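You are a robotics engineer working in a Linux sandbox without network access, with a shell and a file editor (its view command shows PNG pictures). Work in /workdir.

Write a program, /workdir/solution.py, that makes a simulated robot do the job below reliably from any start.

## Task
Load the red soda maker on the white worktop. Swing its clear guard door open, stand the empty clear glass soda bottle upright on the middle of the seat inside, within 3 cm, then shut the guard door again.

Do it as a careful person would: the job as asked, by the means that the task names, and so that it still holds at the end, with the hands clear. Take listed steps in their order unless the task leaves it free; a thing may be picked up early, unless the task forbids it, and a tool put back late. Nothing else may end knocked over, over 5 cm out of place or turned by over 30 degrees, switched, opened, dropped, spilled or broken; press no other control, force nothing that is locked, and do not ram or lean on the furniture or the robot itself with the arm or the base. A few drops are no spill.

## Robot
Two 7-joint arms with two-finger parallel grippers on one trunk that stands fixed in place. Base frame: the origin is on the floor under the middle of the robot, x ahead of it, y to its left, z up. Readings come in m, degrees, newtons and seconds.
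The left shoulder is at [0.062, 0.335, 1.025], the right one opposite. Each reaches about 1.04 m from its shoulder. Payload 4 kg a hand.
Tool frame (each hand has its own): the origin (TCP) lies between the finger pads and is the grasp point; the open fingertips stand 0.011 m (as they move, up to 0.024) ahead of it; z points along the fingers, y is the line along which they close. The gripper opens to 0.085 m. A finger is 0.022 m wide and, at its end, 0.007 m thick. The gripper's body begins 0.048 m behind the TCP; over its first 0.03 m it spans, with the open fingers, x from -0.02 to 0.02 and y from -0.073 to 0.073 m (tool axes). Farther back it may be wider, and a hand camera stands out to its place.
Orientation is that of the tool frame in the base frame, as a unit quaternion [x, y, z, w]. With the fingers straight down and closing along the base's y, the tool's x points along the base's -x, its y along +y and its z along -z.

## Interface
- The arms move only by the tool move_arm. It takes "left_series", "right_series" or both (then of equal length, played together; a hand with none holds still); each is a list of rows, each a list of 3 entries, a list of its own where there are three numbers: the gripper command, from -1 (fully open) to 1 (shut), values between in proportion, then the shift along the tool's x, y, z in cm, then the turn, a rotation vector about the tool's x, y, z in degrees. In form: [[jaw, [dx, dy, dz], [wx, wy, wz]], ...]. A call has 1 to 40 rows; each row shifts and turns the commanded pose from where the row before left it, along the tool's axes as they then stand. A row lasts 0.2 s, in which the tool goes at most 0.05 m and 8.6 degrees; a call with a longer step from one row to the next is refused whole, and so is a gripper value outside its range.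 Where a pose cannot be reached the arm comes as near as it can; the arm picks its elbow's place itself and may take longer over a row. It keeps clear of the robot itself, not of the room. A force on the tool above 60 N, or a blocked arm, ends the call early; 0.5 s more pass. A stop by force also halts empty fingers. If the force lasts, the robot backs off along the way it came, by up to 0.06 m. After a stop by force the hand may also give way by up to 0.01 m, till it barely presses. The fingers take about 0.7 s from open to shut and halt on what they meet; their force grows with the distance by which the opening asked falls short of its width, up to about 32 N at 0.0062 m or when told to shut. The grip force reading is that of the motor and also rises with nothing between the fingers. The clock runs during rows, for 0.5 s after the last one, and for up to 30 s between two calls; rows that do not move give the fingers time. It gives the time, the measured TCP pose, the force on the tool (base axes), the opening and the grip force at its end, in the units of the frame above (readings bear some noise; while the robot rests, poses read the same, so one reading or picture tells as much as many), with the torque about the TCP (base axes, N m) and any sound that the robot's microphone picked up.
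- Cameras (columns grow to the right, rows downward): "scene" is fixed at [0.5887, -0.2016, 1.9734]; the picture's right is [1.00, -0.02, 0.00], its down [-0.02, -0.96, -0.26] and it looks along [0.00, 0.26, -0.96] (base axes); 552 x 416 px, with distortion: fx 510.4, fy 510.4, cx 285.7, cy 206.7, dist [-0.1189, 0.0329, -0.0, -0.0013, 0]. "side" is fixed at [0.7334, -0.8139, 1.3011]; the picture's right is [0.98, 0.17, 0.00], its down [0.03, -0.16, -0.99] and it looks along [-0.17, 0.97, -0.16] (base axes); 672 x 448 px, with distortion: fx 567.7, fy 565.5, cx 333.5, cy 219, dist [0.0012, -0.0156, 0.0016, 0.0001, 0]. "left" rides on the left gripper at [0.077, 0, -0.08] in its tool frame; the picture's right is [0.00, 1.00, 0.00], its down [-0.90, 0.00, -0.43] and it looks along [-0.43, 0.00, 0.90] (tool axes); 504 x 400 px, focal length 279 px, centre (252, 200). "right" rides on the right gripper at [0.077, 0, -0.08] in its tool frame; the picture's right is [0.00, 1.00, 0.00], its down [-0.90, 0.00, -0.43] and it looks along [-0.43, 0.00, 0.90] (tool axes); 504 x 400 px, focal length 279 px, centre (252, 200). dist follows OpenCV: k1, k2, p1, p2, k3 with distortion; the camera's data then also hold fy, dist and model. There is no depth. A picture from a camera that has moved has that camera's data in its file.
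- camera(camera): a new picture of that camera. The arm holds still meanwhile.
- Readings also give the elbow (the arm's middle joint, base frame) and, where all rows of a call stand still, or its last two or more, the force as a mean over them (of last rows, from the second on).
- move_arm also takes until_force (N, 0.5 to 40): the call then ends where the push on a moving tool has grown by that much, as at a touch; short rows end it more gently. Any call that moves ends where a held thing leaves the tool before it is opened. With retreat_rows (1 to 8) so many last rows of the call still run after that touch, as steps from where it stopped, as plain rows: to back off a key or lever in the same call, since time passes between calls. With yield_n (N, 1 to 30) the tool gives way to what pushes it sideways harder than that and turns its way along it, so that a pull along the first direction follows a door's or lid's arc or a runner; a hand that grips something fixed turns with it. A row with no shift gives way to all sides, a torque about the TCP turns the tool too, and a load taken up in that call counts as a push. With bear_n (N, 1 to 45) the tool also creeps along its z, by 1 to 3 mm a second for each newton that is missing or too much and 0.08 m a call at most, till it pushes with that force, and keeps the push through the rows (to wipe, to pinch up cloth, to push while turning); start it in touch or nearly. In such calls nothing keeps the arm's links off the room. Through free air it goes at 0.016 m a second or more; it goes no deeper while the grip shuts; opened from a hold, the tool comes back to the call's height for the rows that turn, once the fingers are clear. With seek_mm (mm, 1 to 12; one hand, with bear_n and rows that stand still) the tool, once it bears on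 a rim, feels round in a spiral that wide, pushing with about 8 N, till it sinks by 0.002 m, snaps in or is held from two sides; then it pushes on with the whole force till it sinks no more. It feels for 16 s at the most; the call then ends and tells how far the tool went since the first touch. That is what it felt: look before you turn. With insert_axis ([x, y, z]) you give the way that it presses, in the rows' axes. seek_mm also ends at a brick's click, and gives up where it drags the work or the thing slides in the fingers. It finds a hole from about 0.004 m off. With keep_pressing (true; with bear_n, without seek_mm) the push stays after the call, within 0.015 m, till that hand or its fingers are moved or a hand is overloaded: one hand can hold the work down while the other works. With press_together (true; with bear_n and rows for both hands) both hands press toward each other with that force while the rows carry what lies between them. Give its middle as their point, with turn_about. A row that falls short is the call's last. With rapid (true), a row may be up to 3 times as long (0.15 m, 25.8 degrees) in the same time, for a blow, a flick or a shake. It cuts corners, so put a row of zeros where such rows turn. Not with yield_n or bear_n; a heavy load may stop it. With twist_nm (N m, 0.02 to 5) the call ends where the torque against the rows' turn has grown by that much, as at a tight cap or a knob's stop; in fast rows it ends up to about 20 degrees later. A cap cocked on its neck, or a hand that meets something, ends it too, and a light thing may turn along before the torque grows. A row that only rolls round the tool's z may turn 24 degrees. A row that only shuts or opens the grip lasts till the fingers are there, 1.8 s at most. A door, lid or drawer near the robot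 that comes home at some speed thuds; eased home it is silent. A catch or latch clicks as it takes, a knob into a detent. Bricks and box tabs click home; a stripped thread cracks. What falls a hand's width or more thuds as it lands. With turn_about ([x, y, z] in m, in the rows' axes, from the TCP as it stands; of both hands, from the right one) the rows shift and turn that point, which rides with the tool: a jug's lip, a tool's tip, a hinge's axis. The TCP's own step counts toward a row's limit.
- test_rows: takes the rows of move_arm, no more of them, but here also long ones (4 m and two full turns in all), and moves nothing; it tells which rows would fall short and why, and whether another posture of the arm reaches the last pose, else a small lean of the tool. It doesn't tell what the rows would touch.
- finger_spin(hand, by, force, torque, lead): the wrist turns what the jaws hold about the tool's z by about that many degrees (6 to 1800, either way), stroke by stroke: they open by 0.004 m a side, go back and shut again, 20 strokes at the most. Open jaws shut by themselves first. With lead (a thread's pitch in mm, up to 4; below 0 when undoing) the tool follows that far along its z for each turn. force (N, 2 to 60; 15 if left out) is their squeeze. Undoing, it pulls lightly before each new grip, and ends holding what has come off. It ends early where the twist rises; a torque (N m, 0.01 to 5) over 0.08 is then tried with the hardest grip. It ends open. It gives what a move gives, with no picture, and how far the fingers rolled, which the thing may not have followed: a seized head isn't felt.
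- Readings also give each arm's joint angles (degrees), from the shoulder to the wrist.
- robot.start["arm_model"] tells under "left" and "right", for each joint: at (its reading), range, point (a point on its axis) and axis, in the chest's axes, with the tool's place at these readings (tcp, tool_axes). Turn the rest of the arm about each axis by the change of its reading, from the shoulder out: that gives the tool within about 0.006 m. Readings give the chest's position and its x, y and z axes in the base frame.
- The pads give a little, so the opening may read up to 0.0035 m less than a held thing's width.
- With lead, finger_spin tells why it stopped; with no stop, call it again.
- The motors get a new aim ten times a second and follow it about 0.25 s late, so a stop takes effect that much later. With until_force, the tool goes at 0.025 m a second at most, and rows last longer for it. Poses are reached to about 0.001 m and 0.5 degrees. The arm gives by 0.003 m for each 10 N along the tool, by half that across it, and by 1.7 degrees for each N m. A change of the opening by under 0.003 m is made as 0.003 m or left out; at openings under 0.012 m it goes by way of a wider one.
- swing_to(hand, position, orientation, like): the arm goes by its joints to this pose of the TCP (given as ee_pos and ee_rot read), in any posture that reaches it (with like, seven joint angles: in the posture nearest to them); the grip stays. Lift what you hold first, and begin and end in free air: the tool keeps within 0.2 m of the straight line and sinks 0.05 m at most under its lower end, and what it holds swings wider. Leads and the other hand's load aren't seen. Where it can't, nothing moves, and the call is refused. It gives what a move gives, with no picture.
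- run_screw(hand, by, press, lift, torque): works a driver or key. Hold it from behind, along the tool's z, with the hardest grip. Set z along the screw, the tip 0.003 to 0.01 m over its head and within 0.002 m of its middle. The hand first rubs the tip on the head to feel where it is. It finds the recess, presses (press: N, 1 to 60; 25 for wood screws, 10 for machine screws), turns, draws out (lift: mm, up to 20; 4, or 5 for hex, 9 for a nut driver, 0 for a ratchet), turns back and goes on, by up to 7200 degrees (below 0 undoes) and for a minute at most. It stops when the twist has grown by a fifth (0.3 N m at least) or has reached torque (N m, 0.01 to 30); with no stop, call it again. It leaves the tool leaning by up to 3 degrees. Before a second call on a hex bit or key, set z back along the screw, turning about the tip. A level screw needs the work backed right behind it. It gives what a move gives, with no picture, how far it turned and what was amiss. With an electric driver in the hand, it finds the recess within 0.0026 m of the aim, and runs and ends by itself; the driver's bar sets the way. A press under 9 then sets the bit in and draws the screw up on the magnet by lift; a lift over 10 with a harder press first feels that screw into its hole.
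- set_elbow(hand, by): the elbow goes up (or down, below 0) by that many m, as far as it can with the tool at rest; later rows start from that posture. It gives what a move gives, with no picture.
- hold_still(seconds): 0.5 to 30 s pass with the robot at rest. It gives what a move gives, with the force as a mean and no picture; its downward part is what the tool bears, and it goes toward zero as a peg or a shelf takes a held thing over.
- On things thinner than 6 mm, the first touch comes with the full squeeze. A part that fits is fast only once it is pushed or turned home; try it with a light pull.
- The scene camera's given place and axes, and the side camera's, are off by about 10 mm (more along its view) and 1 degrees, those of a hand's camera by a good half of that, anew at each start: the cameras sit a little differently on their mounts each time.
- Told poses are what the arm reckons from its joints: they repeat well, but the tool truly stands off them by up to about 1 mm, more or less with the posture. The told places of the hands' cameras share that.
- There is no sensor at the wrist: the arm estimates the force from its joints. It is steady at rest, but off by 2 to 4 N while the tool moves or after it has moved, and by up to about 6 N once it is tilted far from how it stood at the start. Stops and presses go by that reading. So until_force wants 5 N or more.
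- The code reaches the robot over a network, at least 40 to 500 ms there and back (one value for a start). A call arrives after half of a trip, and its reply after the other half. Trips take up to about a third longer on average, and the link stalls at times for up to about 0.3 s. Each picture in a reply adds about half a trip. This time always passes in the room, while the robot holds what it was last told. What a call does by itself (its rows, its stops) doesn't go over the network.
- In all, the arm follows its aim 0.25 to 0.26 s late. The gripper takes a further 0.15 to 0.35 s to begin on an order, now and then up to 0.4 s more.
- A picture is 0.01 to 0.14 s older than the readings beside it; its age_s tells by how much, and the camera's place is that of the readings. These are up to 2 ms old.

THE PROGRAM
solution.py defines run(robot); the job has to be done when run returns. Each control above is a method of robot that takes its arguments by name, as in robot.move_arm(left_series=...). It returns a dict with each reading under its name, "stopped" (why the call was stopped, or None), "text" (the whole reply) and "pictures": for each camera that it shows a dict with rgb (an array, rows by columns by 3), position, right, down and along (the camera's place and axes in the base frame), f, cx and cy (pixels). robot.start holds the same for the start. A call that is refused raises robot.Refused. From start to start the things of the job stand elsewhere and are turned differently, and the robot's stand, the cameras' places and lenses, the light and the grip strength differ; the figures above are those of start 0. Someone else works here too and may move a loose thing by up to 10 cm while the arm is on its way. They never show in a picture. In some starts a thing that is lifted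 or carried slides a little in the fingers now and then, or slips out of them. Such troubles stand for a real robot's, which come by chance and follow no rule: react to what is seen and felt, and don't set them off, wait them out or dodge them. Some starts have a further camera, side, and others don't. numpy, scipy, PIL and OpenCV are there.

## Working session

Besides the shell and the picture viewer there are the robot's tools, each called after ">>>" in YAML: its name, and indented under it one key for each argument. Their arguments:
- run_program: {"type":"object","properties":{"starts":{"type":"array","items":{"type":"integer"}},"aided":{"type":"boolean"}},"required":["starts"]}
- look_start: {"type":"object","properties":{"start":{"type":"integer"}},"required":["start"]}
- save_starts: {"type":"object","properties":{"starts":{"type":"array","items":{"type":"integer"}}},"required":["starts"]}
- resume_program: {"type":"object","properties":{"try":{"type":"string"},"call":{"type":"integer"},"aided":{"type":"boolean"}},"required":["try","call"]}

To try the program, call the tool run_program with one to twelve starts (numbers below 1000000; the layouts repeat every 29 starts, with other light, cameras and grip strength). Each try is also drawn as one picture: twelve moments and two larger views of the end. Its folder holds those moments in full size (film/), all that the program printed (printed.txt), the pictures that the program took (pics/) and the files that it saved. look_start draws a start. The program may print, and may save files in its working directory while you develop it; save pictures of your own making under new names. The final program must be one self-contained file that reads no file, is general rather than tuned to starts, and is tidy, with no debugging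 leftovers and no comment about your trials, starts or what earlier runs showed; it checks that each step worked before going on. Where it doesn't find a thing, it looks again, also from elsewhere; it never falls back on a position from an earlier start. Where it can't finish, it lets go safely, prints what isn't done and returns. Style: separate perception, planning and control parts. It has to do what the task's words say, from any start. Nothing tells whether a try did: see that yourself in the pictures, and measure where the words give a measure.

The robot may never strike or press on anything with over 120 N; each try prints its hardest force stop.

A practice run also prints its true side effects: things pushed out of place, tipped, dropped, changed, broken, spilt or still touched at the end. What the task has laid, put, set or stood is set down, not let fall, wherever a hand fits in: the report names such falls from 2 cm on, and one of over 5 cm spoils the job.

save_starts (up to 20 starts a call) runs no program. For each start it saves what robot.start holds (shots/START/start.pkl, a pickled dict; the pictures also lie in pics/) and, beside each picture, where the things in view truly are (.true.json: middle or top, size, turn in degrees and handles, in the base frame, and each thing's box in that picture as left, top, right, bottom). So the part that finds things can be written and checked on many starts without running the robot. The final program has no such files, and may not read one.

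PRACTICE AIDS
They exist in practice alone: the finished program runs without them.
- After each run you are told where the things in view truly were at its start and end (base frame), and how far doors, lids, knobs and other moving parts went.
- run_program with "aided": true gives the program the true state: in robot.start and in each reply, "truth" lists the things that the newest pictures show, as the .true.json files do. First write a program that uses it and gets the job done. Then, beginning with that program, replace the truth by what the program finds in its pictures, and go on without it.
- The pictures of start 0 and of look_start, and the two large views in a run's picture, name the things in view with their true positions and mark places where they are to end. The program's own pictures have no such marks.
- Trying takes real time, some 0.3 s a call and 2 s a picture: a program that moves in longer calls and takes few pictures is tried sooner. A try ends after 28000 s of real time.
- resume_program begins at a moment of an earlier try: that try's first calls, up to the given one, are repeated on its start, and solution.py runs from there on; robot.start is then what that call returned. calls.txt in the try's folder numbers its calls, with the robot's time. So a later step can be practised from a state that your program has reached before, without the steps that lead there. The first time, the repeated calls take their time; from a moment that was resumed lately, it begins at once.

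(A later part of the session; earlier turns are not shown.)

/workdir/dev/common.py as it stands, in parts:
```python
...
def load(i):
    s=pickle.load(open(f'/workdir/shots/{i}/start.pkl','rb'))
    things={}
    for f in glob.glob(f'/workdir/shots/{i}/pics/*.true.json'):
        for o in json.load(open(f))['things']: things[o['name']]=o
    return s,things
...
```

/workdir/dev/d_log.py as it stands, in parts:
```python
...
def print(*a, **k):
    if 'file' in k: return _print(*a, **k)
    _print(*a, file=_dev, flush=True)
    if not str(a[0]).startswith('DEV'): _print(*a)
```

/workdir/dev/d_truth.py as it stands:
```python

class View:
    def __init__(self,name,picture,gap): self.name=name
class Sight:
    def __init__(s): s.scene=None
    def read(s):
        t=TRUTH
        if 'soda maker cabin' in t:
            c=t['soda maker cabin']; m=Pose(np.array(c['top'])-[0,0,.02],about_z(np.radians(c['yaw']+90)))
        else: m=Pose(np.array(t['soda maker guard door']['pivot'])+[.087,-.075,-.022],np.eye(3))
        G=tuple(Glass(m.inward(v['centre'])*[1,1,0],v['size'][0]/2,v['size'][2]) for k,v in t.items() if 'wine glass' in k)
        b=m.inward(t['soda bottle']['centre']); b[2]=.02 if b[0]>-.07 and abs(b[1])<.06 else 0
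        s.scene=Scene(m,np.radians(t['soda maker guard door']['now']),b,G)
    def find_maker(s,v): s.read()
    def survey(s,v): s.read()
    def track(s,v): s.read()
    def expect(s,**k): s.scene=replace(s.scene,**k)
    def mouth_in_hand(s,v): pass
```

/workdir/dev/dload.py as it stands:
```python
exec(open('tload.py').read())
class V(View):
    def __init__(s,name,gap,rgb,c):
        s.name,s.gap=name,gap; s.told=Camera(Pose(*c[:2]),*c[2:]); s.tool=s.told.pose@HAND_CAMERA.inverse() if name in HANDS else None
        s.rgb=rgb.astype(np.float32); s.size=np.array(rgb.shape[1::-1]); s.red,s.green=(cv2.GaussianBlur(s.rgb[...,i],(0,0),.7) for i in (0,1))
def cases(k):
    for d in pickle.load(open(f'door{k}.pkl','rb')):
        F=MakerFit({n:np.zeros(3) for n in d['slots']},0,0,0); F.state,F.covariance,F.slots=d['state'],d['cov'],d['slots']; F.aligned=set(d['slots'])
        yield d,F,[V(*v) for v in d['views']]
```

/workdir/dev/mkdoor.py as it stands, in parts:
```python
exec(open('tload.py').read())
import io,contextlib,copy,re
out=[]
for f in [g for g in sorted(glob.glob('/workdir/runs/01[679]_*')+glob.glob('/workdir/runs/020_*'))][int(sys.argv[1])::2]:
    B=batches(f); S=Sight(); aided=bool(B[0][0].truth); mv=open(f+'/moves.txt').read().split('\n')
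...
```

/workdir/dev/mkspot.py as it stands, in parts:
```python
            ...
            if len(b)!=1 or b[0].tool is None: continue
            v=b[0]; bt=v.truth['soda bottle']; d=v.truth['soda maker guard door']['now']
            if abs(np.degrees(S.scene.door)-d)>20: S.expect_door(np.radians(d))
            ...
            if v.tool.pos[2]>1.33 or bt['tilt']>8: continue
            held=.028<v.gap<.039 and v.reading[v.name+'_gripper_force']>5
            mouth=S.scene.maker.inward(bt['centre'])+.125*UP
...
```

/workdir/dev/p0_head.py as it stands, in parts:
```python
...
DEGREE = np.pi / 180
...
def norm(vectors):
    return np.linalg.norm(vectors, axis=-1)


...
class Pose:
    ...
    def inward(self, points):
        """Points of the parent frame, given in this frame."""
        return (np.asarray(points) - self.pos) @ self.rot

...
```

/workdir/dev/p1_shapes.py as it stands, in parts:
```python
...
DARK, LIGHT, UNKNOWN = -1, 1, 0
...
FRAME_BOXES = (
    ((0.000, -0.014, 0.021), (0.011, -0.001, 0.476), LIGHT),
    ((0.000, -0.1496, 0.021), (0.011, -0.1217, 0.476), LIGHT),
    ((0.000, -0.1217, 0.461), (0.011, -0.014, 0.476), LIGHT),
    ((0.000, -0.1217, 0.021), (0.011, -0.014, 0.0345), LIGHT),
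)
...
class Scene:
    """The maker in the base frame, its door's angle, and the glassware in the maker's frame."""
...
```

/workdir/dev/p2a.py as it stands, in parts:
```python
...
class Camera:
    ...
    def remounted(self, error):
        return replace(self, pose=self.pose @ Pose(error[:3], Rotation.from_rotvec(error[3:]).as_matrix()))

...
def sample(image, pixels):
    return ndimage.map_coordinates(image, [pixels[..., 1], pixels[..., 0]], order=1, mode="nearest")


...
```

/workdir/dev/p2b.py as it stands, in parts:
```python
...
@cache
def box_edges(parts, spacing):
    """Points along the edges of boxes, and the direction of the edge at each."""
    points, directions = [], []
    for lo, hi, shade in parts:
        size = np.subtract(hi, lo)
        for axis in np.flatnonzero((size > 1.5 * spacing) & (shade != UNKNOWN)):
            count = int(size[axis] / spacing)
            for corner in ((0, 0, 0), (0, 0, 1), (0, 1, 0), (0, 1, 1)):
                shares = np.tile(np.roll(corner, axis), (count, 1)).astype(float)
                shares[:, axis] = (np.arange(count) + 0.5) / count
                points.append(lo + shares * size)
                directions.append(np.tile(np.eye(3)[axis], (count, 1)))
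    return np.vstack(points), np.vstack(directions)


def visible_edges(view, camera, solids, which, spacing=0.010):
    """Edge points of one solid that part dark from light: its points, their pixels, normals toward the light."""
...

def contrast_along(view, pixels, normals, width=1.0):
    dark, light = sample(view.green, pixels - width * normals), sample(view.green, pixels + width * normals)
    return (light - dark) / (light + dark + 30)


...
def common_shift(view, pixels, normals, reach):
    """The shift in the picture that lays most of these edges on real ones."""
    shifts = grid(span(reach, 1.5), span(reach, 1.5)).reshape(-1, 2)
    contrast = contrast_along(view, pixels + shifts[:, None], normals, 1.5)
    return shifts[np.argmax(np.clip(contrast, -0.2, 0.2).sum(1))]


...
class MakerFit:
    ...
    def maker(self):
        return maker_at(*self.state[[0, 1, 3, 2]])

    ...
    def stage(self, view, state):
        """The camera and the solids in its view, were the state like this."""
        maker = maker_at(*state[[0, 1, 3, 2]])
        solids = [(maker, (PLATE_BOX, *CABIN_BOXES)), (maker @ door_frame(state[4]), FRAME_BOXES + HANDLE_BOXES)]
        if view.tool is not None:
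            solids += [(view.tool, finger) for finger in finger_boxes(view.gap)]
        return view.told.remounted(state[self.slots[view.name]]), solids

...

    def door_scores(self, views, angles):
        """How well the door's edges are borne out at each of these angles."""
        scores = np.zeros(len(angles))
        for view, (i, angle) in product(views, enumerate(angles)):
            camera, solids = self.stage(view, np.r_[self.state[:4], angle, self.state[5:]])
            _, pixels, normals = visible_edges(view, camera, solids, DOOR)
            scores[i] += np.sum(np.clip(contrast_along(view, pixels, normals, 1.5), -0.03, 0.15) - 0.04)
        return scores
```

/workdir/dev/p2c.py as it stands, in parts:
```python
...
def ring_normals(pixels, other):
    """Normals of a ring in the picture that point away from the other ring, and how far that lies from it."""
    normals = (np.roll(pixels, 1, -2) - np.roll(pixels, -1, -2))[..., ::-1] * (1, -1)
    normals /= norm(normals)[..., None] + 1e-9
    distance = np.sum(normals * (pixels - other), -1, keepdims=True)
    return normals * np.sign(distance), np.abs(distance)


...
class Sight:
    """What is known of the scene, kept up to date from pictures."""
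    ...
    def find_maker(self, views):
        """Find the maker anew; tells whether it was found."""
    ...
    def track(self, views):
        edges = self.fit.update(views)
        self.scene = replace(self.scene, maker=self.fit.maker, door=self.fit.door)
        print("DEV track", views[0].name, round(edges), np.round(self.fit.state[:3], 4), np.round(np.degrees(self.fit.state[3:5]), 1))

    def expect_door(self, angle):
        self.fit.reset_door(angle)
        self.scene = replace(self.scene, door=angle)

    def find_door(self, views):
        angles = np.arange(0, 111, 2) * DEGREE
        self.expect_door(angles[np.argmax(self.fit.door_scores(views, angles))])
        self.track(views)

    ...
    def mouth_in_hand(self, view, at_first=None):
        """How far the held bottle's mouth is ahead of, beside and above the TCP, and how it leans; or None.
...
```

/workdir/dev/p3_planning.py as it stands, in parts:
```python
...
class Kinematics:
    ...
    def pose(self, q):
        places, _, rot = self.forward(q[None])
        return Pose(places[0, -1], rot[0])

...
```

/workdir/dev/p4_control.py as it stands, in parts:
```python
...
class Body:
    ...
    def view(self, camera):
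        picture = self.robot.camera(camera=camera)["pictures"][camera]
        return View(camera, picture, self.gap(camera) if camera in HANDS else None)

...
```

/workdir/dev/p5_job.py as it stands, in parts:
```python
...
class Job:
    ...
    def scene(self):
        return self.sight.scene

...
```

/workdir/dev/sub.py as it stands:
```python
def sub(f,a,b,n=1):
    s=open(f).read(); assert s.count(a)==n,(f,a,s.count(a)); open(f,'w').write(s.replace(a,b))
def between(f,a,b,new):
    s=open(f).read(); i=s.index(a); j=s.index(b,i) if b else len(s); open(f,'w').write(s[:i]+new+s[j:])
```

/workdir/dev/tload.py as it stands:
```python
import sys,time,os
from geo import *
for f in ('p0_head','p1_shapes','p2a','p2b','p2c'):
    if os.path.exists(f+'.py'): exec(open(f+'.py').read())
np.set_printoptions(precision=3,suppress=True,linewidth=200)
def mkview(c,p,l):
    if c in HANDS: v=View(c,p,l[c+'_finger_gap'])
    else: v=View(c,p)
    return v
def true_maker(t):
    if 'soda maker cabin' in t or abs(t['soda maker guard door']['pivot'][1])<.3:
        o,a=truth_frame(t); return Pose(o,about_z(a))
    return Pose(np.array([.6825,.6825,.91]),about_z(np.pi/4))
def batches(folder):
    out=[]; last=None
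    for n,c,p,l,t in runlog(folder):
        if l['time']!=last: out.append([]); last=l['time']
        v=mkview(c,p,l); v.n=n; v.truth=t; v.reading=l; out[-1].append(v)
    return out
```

View /workdir/view/a.png

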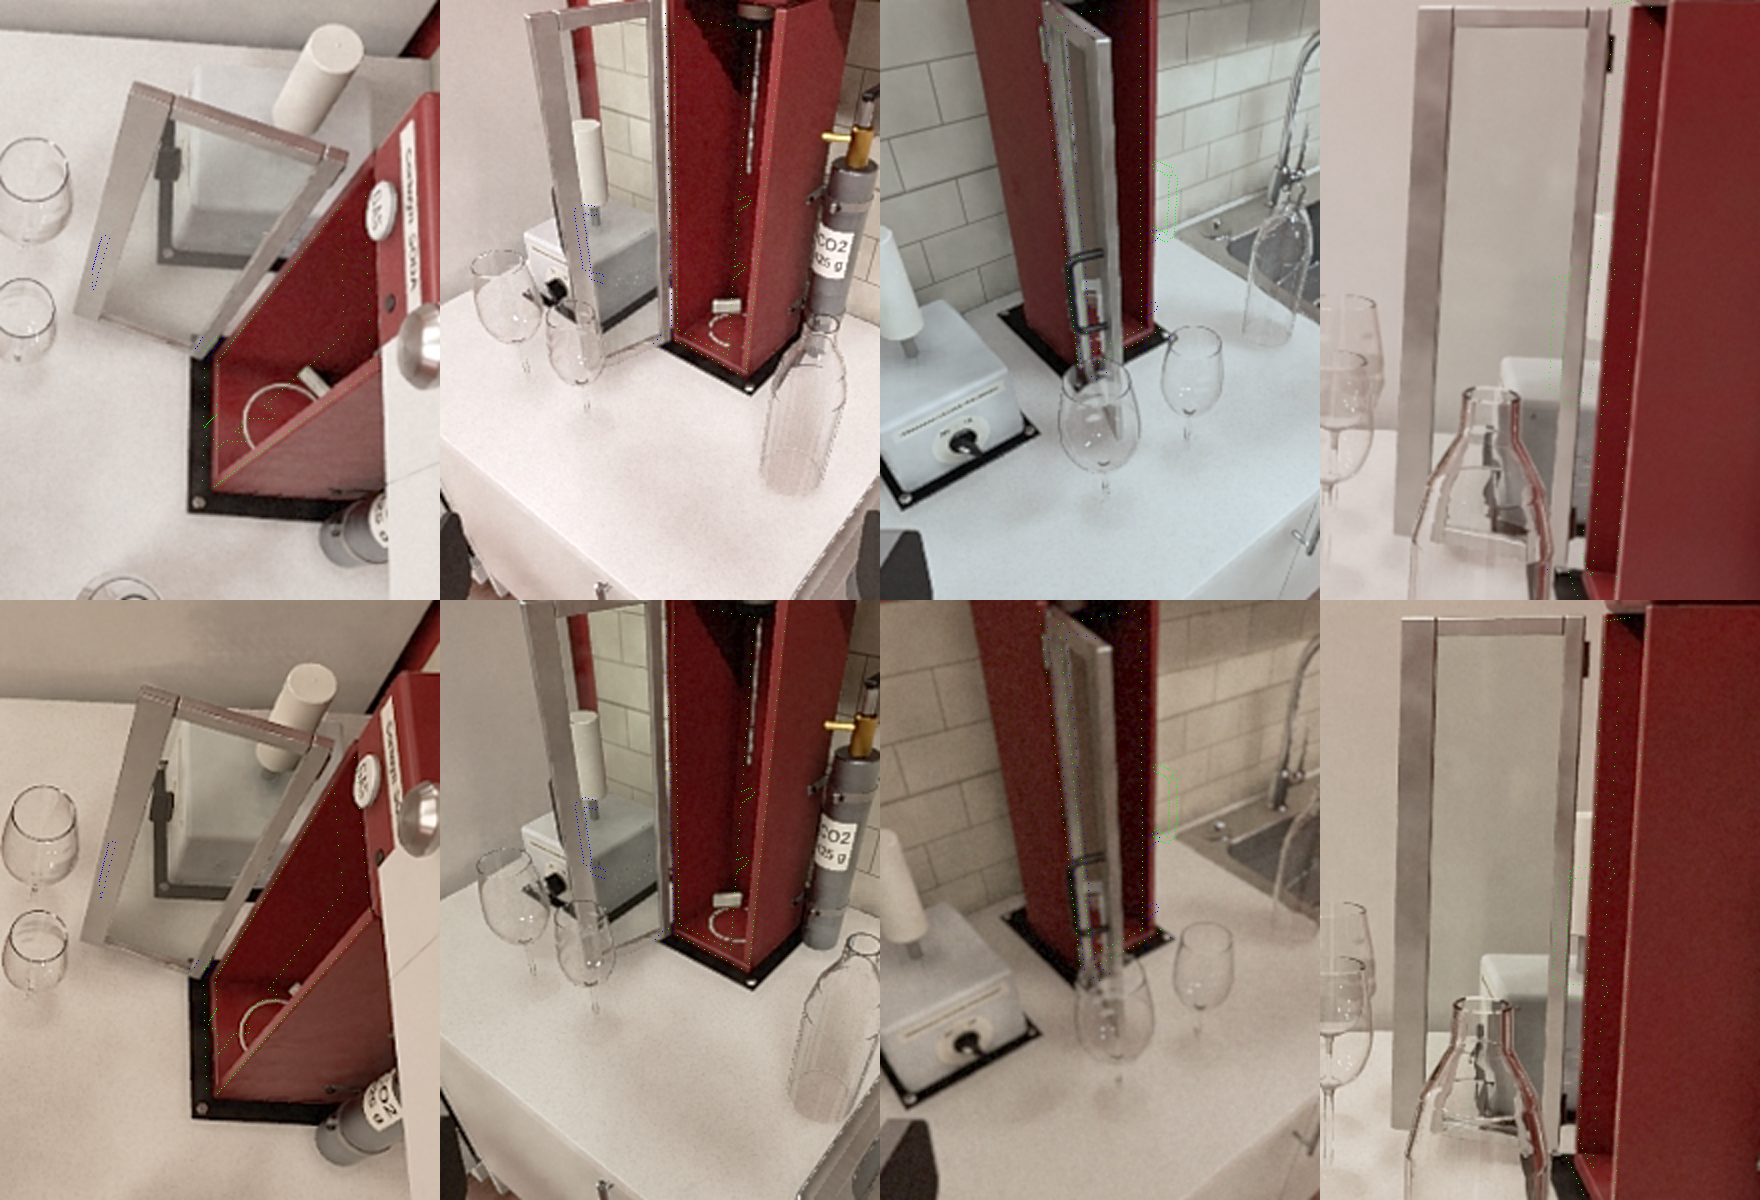

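```bash
cd /workdir/dev; cat > t31.py <<'EOF'
exec(open('dload.py').read())
A=np.arange(0,111,2); R=[]
def shaded(parts,shade): return tuple((lo,hi,shade) for lo,hi,_ in parts)
for d,F,vs in cases(sys.argv[1]):
    S=np.zeros((5,len(vs),len(A)))
    for k,v in enumerate(vs):
        for i,a in enumerate(A):
            cam,so=F.stage(v,np.r_[F.state[:4],a*DEGREE,F.state[5:]])
            _,p,n=visible_edges(v,cam,so,DOOR); c=contrast_along(v,p,n,1.5); q=p+1.5*n
            red=sample(v.red,q)+4>1.9*(sample(v.green,q)+4)
            S[0,k,i]=np.sum(np.clip(c,-.03,.15)-.04); S[1,k,i]=np.sum(np.where(red,-.15,np.clip(c,-.03,.15))-.04)
            so2=[(so[0][0],shaded(so[0][1],UNKNOWN)),(so[1][0],shaded(FRAME_BOXES,DARK)),*so[2:]]
            _,p,n=visible_edges(v,cam,so2,DOOR); c=contrast_along(v,p,n,1.5)
            S[2,k,i]=np.sum(np.clip(c,-.03,.1)-.02); S[3,k,i]=np.sum(np.clip(np.abs(c),0,.1)-.03); S[4,k,i]=np.sum(np.clip(c,-.03,.15)-.04)
    R.append((d['run'],d['n'],d['door'],S))
pickle.dump(R,open(f'/tmp/d{sys.argv[1]}.pkl','wb'))
EOF
(python t31.py 0 & python t31.py 1; wait); cat > t32.py <<'EOF'
import pickle,numpy as np
np.set_printoptions(precision=1,suppress=True,linewidth=200)
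R=pickle.load(open('/tmp/d0.pkl','rb'))+pickle.load(open('/tmp/d1.pkl','rb')); A=np.arange(0,111,2)
for w in ((1,0,0,0,0),(0,1,0,0,0),(0,0,1,0,0),(0,0,0,1,0),(0,1,1,0,0),(0,1,0,1,0),(0,1,0,0,1),(0,1,2,0,0),(0,1,0,2,0)):
    M=[]
    for run,n,door,S in R:
        s=np.tensordot(w,S,1).sum(0); near=np.abs(A-door)<5; far=np.abs(A-door)>10
        M.append((s[near].max()-s[far].max(),door,A[np.argmax(s)]-door,A[np.argmax(s-1e3*~far)],run[4:],n))
    M.sort(); print(w,'open',np.array([m[0] for m in M if m[1]>20][:5]),'shut',np.array([m[0] for m in M if m[1]<20][:3]),'err',max(abs(m[2]) for m in M),[m[3:] for m in M[:2]],[round(m[0]) for m in M if 20<m[1]<80])
EOF
python t32.py
```

```text
(1, 0, 0, 0, 0) open [-1.8 -1.7  0.7  0.8  1.8] shut [27.3 30.7 30.8] err 105.0 [(np.int64(0), 'start129', 52), (np.int64(0), 'start126', 108)] [28]
(0, 1, 0, 0, 0) open [8.2 8.4 8.4 8.6 8.6] shut [18.6 20.8 30.8] err 4.0 [(np.int64(74), 'start134', 54), (np.int64(76), 'start121', 275)] [42]
(0, 0, 1, 0, 0) open [-1.2 -1.2 -1.  -0.6  0.1] shut [-0.5 -0.3 -0. ] err 89.3 [(np.int64(28), 'start6', 47), (np.int64(16), 'start108', 47)] [14]
(0, 0, 0, 1, 0) open [1.9 2.7 3.2 3.3 3.4] shut [-6.2 -6.2 -2.7] err 30.0 [(np.int64(20), 'start6', 115), (np.int64(20), 'start6', 18)] [9]
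(0, 1, 1, 0, 0) open [11.2 14.1 17.5 17.8 19. ] shut [17.4 22.3 37. ] err 4.0 [(np.int64(70), 'start108', 95), (np.int64(70), 'start108', 47)] [56]
(0, 1, 0, 1, 0) open [17.8 18.3 18.8 19.8 19.8] shut [16.1 17.4 36.8] err 4.0 [(np.int64(12), 'start6', 115), (np.int64(12), 'start6', 18)] [51]
(0, 1, 0, 0, 1) open [12.8 15.8 19.2 19.6 20.3] shut [17.2 23.  38.1] err 4.0 [(np.int64(70), 'start108', 95), (np.int64(70), 'start108', 47)] [62]
(0, 1, 2, 0, 0) open [12.  13.7 22.7 22.8 24.4] shut [17.  24.6 39.7] err 3.0 [(np.int64(70), 'start108', 95), (np.int64(70), 'start108', 47)] [69]
(0, 1, 0, 2, 0) open [23.9 26.2 26.8 28.  28.3] shut [11.9 16.3 36.7] err 4.0 [(np.int64(12), 'start6', 115), (np.int64(12), 'start6', 18)] [60]
```

```bash
cd /workdir/dev; cat > /tmp/e.py <<'EOF'
import sys; sys.path.insert(0,'/workdir/dev')
from sub import *
between('p2b.py','    def door_scores(',None,'''    def door_score(self, view, angle):
        """How well the door at this angle is borne out: its grey frame hides the red cabin and shows on the room."""
        camera, solids = self.stage(view, np.r_[self.state[:4], angle, self.state[5:]])
        _, pixels, normals = visible_edges(view, camera, solids, DOOR)
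        red, green = (sample(image, pixels + 1.5 * normals) + 4 for image in (view.red, view.green))
        on_cabin = np.where(red > 1.9 * green, -0.15, np.clip(contrast_along(view, pixels, normals), -0.03, 0.15))
        solids[MAKER] = solids[MAKER][0], shaded(solids[MAKER][1], UNKNOWN)
        solids[DOOR] = solids[DOOR][0], shaded(FRAME_BOXES, DARK)
        on_room = np.minimum(np.abs(contrast_along(view, *visible_edges(view, camera, solids, DOOR)[1:])), 0.1)
        return np.sum(on_cabin - 0.04) + np.sum(on_room - 0.03)
''')
sub('p2b.py','''def contrast_along(view, pixels, normals, width=1.0):
    dark, light = sample(view.green, pixels - width * normals), sample(view.green, pixels + width * normals)
''','''def contrast_along(view, pixels, normals):
    dark, light = sample(view.green, pixels - 1.5 * normals), sample(view.green, pixels + 1.5 * normals)
''')
sub('p2b.py','normals, 1.5)','normals)',2)
sub('p2b.py','''@cache
def box_edges''','''def shaded(parts, shade):
    return tuple((lo, hi, shade) for lo, hi, _ in parts)


@cache
def box_edges''')
sub('p2c.py','''        angles = np.arange(0, 111, 2) * DEGREE
        self.expect_door(angles[np.argmax(self.fit.door_scores(views, angles))])
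''','''        """Find the door at any angle, though rather where it was left."""
        angles = np.arange(0, 111, 2) * DEGREE
        scores = [sum(self.fit.door_score(view, angle) for view in views) for angle in angles]
        self.expect_door(angles[np.argmax(scores + 8 * np.exp(-((angles - self.scene.door) / (8 * DEGREE)) ** 2))])
''')
EOF
python /tmp/e.py; grep -n 'contrast_along' p2*.py | grep -v p2_vision; cat > t33.py <<'EOF'
exec(open('dload.py').read())
import io,contextlib
for d,F,vs in cases(sys.argv[1]):
    S=Sight(); S.fit=F; S.scene=Scene(F.maker,np.radians(105-d['door'] if d['door']>100 or d['door']<5 else 0))
    with contextlib.redirect_stdout(io.StringIO()): S.find_door(vs)
    print(f"{np.degrees(S.scene.door)-d['door']:.1f} {d['door']:.0f} {d['run']} {d['n']}")
EOF
(python t33.py 0 > /tmp/a.txt 2>&1 & python t33.py 1 > /tmp/b.txt 2>&1; wait); cat /tmp/a.txt /tmp/b.txt | sort -n > /tmp/c.txt; head -5 /tmp/c.txt; tail -12 /tmp/c.txt
```

```text
p2b.py:59:def contrast_along(view, pixels, normals):
p2b.py:81:    contrast = contrast_along(view, pixels + shifts[:, None], normals)
p2b.py:93:        scores += np.clip(contrast_along(view, pixels, normals), -0.2, 0.2).sum(1)
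p2b.py:175:        on_cabin = np.where(red > 1.9 * green, -0.15, np.clip(contrast_along(view, pixels, normals), -0.03, 0.15))
p2b.py:178:        on_room = np.minimum(np.abs(contrast_along(view, *visible_edges(view, camera, solids, DOOR)[1:])), 0.1)
-0.6 0 017_start103 14
-0.5 0 017_start102 14
-0.5 105 019_start124 332
-0.5 105 020_start125 47
-0.4 105 016_start41 121
0.9 0 020_start127 14
0.9 105 020_start142 52
1.0 0 020_start127 129
1.0 0 020_start143 12
1.0 105 020_start136 112
1.1 105 020_start136 52
1.5 105 020_start129 52
2.0 0 016_start6 18
2.3 105 020_start134 96
2.4 105 020_start134 54
2.5 0 016_start6 115
2.5 105 020_start134 153
```

```bash
cd /workdir/dev; cat > mkh2.py <<'EOF'
exec(open('tload.py').read())
import io,contextlib,re
out=[]
for f in [g for g in sorted(glob.glob('/workdir/runs/01[6789]_*')+glob.glob('/workdir/runs/020_*'))][int(sys.argv[1])::2]:
    B=batches(f); S=Sight(); seq=None
    with contextlib.redirect_stdout(io.StringIO()):
        S.find_maker(B[0]); first=True
        for b in B[1:]:
            v=b[-1]
            if len(b)>2 and all(v.tool is None or v.tool.pos[2]>1.38 for v in b):
                if first: S.find_maker(b); first=False
                S.find_door(b); continue
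            if first or len(b)!=1: continue
            held=.028<v.gap<.039 and v.reading[v.name+'_gripper_force']>5
            if not held: seq=None; S.track(b); continue
            if seq is None: seq=[]; out.append((f[14:],seq))
            else: S.track(b)
            bt=v.truth.get('soda bottle') if v.truth else None
            seq.append(dict(n=v.n,view=(v.name,v.gap,v.rgb.astype(np.uint8),(v.told.pose.pos,v.told.pose.rot,v.told.focal,v.told.centre)),mount=S.fit.state[S.fit.slots[v.name]].copy(),maker=(S.scene.maker.pos,S.scene.maker.rot),
                true=bt and (v.reading[v.name+'_ee_pos'][2]-bt['centre'][2],bt['tilt'],np.dot(np.subtract(bt['centre'],v.reading[v.name+'_ee_pos'])[:2],v.tool.rot[:2,2]/norm(v.tool.rot[:2,2])))))
pickle.dump(out,open(f'h2_{sys.argv[1]}.pkl','wb')); print(len(out))
EOF
(python mkh2.py 0 & python mkh2.py 1; wait)
```

```text
27
29
```

```bash
cd /workdir/dev; cat > t34.py <<'EOF'
exec(open('dload.py').read())
import io,contextlib
class F:
    def camera(s,v): return v.told.remounted(s.m)
for run,seq in pickle.load(open(f'h2_{sys.argv[1]}.pkl','rb')):
    S=Sight(); S.fit=F(); ref=None; line=run[4:].replace('start','')
    for e in seq:
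        v=V(*e['view']); S.fit.m=e['mount']; M=Pose(*e['maker'])
        with contextlib.redirect_stdout(io.StringIO()):
            if ref is None:
                x=M.inward(v.tool.pos); S.scene=Scene(M,0,x*[1,1,0]+[0,0,.02*(x[2]>.252)]); ref=S.mouth_in_hand(v); b=S.mouth_in_hand(v,ref); t0=e['true']
                line+=f' x{ref[0]*1e3:.1f}'+(f'/{t0[2]*1e3:.0f}' if t0 else '')+f' base {(ref[2]-b[2])*1e3:.1f},{np.degrees(b[3]):.1f} |'; continue
            h=S.mouth_in_hand(v,ref)
        if h is None: line+=' none'; continue
        line+=f' {(b[2]-h[2])*1e3:.0f},{np.degrees(h[3]-b[3]):.0f}'+(f'({(e["true"][0]-t0[0])*1e3:.0f},{-np.degrees((e["true"][2]-t0[2])/.113):.0f})' if t0 else '')
    print(line)
EOF
(python t34.py 0 > /tmp/a.txt 2>&1 & python t34.py 1 > /tmp/b.txt 2>&1; wait); cat /tmp/a.txt /tmp/b.txt | cut -c1-170
```

```text
0 x15.3/17 base 0.1,0.6 | -0,1(1,0) 0,0(-0,-0) 0,0(0,0) 0,1(-1,-0) 0,1(0,-0) 0,1(0,0)
41 x15.5/16 base 0.0,0.2 | 0,-0(-1,-1) 0,0(-1,-0) 0,-0(-0,-0) 3,-0(2,-1) 3,0(2,-0) 3,0(2,-0)
102 x15.7/18 base 0.1,1.6 | -0,-0(0,-0) -0,1(-0,-0) -0,0(1,0) 0,0(-1,0) 0,0(-1,-0) 0,0(-1,0)
104 x14.3/18 base -1.1,3.9 |
104 x14.4/18 base -0.5,3.6 | 1,-2(0,0) 1,-2(0,0) 1,-2(0,-0)
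104 x15.3/17 base 0.1,1.7 | -0,-0(0,-0) -0,1(0,-0) -0,1(-1,-0) -0,1(0,0) -0,1(-0,0) -0,0(1,-0)
108 x14.0/16 base 0.1,0.8 | 0,-0(1,-0) -0,3(0,-1) 4,2(3,0) 4,1(3,-0) 5,-2(3,-0) 5,-1(4,0)
112 x14.6/18 base -0.5,3.2 | 0,-0(0,0) 0,0(-0,-0) 0,-0(0,1) 0,-0(-0,-0) 0,0(-0,0) 0,0(-0,0)
117 x13.2/15 base -0.1,2.1 | -0,-1(-1,-1) 0,-2(-0,-0) 0,-1(0,-0)
117 x13.4/16 base -0.1,1.4 | -0,0(1,-0) -0,-0(1,-0) -0,0(-0,-0) -0,-0(-1,-0)
117 x14.3/16 base 0.2,1.1 | 0,-0(-2,1) 0,-1(-2,0)
117 x14.3/16 base -0.0,-0.1 | 0,1(0,1) 0,-0(-1,0)
120 x12.4/16 base 0.1,1.3 | 0,-0(-0,-0) 0,0(-0,-0) -0,-1(0,-0)
120 x14.8/16 base -0.1,1.0 |
120 x14.5/16 base 0.1,0.8 | 0,-0(0,-1) 0,-0(-1,-0) 0,-1(-1,-1)
120 x13.3/25 base 0.7,-6.0 | -0,1(0,-0) -0,0(-0,-0) 0,-1(0,-0)
120 x14.4/25 base -0.3,-5.1 | -0,1(1,1) -1,3(2,1) -1,3(1,2) -0,1(1,2)
123 x14.1/17 base -0.1,2.5 | 0,-0(-1,0) 0,0(-1,0) 1,-0(-1,0) 0,-2(-0,0) 0,-2(1,-0) 0,-1(-0,0)
123 x13.2/17 base -0.5,2.5 |
123 x13.3/16 base -0.5,2.1 | 0,-0(-0,-1) 0,-0(-0,-0) 0,-0(1,-0) 0,-1(1,-0) 0,-1(0,-1) 0,-1(-0,-0) 0,-0(0,-0)
123 x14.9/17 base 0.2,1.5 | 0,0(0,-0) 0,-1(0,-1)
125 x13.7 base 0.0,1.0 | -0,-0 0,-0 0,1 0,1 3,0 3,0 3,-0 3,0 3,0
127 x12.7 base -0.4,2.5 | 0,-1 0,-0 0,0 0,0 0,0 0,0 -0,0 -0,1 -0,-0
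130 x14.7 base 0.2,-0.7 | 0,1 0,1 0,1 1,-0 0,2 1,1 1,-0 0,1 1,-1
136 x13.3 base 0.2,1.4 | -0,0 0,0 0,-0 0,0 0,-0 0,-0 0,0 0,0 -0,-0
140 x14.7 base -0.4,3.0 | 0,-0 0,0 0,1 1,-2 0,1 0,1 0,1 0,1 1,-2
143 x14.1 base 0.5,2.4 | 0,0 -1,0 -0,1 -0,1 -0,1 -1,1 -1,2 -0,2 -1,2
3 x11.0/14 base -0.1,1.8 | 0,-0(-0,-0) 0,-0(0,0) -0,-0(0,-0)
3 x14.1/15 base 0.0,1.4 | 1,-3(-0,-0) 1,-2(-0,-1) 1,-1(-0,-0) 1,-2(-0,-1) 1,-2(-0,-0) 1,-2(-1,-1)
6 x14.0/16 base -0.6,3.0 | 0,-0(0,-0) 8,-1(6,0) 8,-0(7,0) 8,-1(6,-0) 8,-1(6,0) 8,-1(7,0)
103 x13.8/15 base 0.1,2.8 | -0,-1(-0,-1) 0,-0(0,-1) 1,-3(0,-0) 2,-8(-0,-0) 1,-2(-1,-1) 1,-2(-0,-0)
106 x12.6/13 base -0.1,0.9 | 0,-0(0,-0) 0,-0(1,-1) 0,0(-0,-1) 0,1(-1,-0) 0,0(-1,-0) 0,0(-1,-0)
109 x12.5/15 base -0.1,3.0 | 0,-0(0,-1) 0,-1(0,0) 0,-1(-1,0)
109 x14.8/16 base 0.3,-1.5 | 0,1(-0,0) -0,2(-1,-0) -0,2(0,0) 0,1(-0,0) -0,3(0,0) -0,3(1,-0)
115 x16.1/17 base 0.1,0.3 | 0,-0(1,-0) -1,1(1,-1) -0,2(0,-1) -0,2(0,-0) -0,2(1,-1) -0,1(1,-1)
118 x12.6/14 base -0.2,2.6 | 0,-1(1,0) 0,-0(-0,-0) 0,-1(0,-0)
118 x13.1/15 base -0.1,1.9 | -0,0(0,-1) 2,0(1,-0) 2,1(2,-1) 2,1(2,-0)
118 x15.3/19 base 0.2,1.9 | 0,0(0,0) -1,2(-1,0)
121 x13.2/15 base -0.2,1.6 | -0,0(-1,-0) -0,0(-0,0) 2,0(2,1) 3,-0(1,0) 2,-0(2,0) 5,-1(3,1)
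121 x13.7/16 base -0.1,1.6 | 0,0(0,0) 0,1(-0,0) 7,-0(6,1) 8,-2(6,1) 7,0(6,1) 7,-0(6,1) 7,0(6,1)
121 x14.0/15 base -0.3,2.6 | 0,0(0,0) 0,-1(0,-0)
121 x14.5/16 base -0.4,2.4 | -0,0(-1,-0) -0,1(-0,-0)
124 x14.2/17 base -0.4,2.6 | -3,-12(0,-0)
124 x13.4/17 base -0.9,3.9 | 1,-2(0,-0) 1,-2(-0,-0) 1,-2(-0,-0)
124 x15.2/17 base -0.4,2.7 | 0,-0(-0,1) 0,-1(-0,-1) 1,-2(0,-1) 1,-2(-0,-1) 0,-0(-0,-1) 1,-2(-0,-1)
124 x13.8/18 base -0.3,2.3 | 0,-1(1,-1) 0,1(0,-0) 0,-0(-0,0) 0,-2(0,-0) 0,-1(0,-0) 0,-2(0,-0) 0,-1(1,-0)
124 x15.3/18 base -0.2,1.9 | -0,0(0,0) -0,0(0,0)
124 x16.7/19 base -0.3,2.4 | 0,-0(-1,0) 0,-1(-0,-0)
126 x13.2 base 0.1,2.1 | 0,0 0,-0 0,0 0,0 0,1 0,-0 0,-0 0,-0 0,-0
129 x14.8 base -0.0,0.5 | 0,-0 5,-3 4,0 4,0 5,-3 5,-3 5,-3 5,-3 5,-2
134 x13.7 base -1.5,6.2 | -0,0
134 x16.3 base 0.4,4.4 | -0,-1 0,-1 0,-1 0,-1 0,-1 -0,-0 -0,1 0,-0 -0,-0
139 x13.7 base -0.0,1.5 | -0,0 0,0 0,1 0,0 -0,-0 -0,-0 0,1 -0,0 0,0
142 x14.0 base -0.0,0.8 | -0,0 -0,1 -0,1 -0,1 -0,1 -0,1 -0,1 -0,0 -0,0
153 x14.1 base -0.4,2.6 | -0,-1 -0,1 -0,0
153 x14.8 base -0.4,1.6 | 0,-0 0,-0 0,0 1,-1 1,-1 0,-0 0,0 0,-0 1,-1
```

```bash
cd /workdir/dev; cat build.sh; wc -l p*.py d_*.py
```

```text
#!/bin/bash
cd /workdir/dev
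case $1 in
 truth) cat p0_head.py p1_shapes.py d_truth.py p3_planning.py p4_control.py p5_job.py d_log.py > ../solution.py;;
 log) cat p0_head.py p1_shapes.py p2a.py p2b.py p2c.py p3_planning.py p4_control.py p5_job.py d_log.py > ../solution.py;;
 inject) cat p0_head.py p1_shapes.py p2a.py p2b.py p2c.py p3_planning.py p4_control.py p5_job.py d_log.py d_inject.py > ../solution.py;;
 final) cat p0_head.py p1_shapes.py p2a.py p2b.py p2c.py p3_planning.py p4_control.py p5_job.py | grep -v 'print(f\?"DEV' > ../solution.py;;
esac
python -m py_compile ../solution.py && wc -l ../solution.py
   70 p0_head.py
  134 p1_shapes.py
  105 p2_vision.py
  136 p2a.py
  179 p2b.py
  224 p2c.py
  426 p3_planning.py
   93 p4_control.py
  273 p5_job.py
   35 d_inject.py
   37 d_log.py
   18 d_truth.py
 1730 total
```

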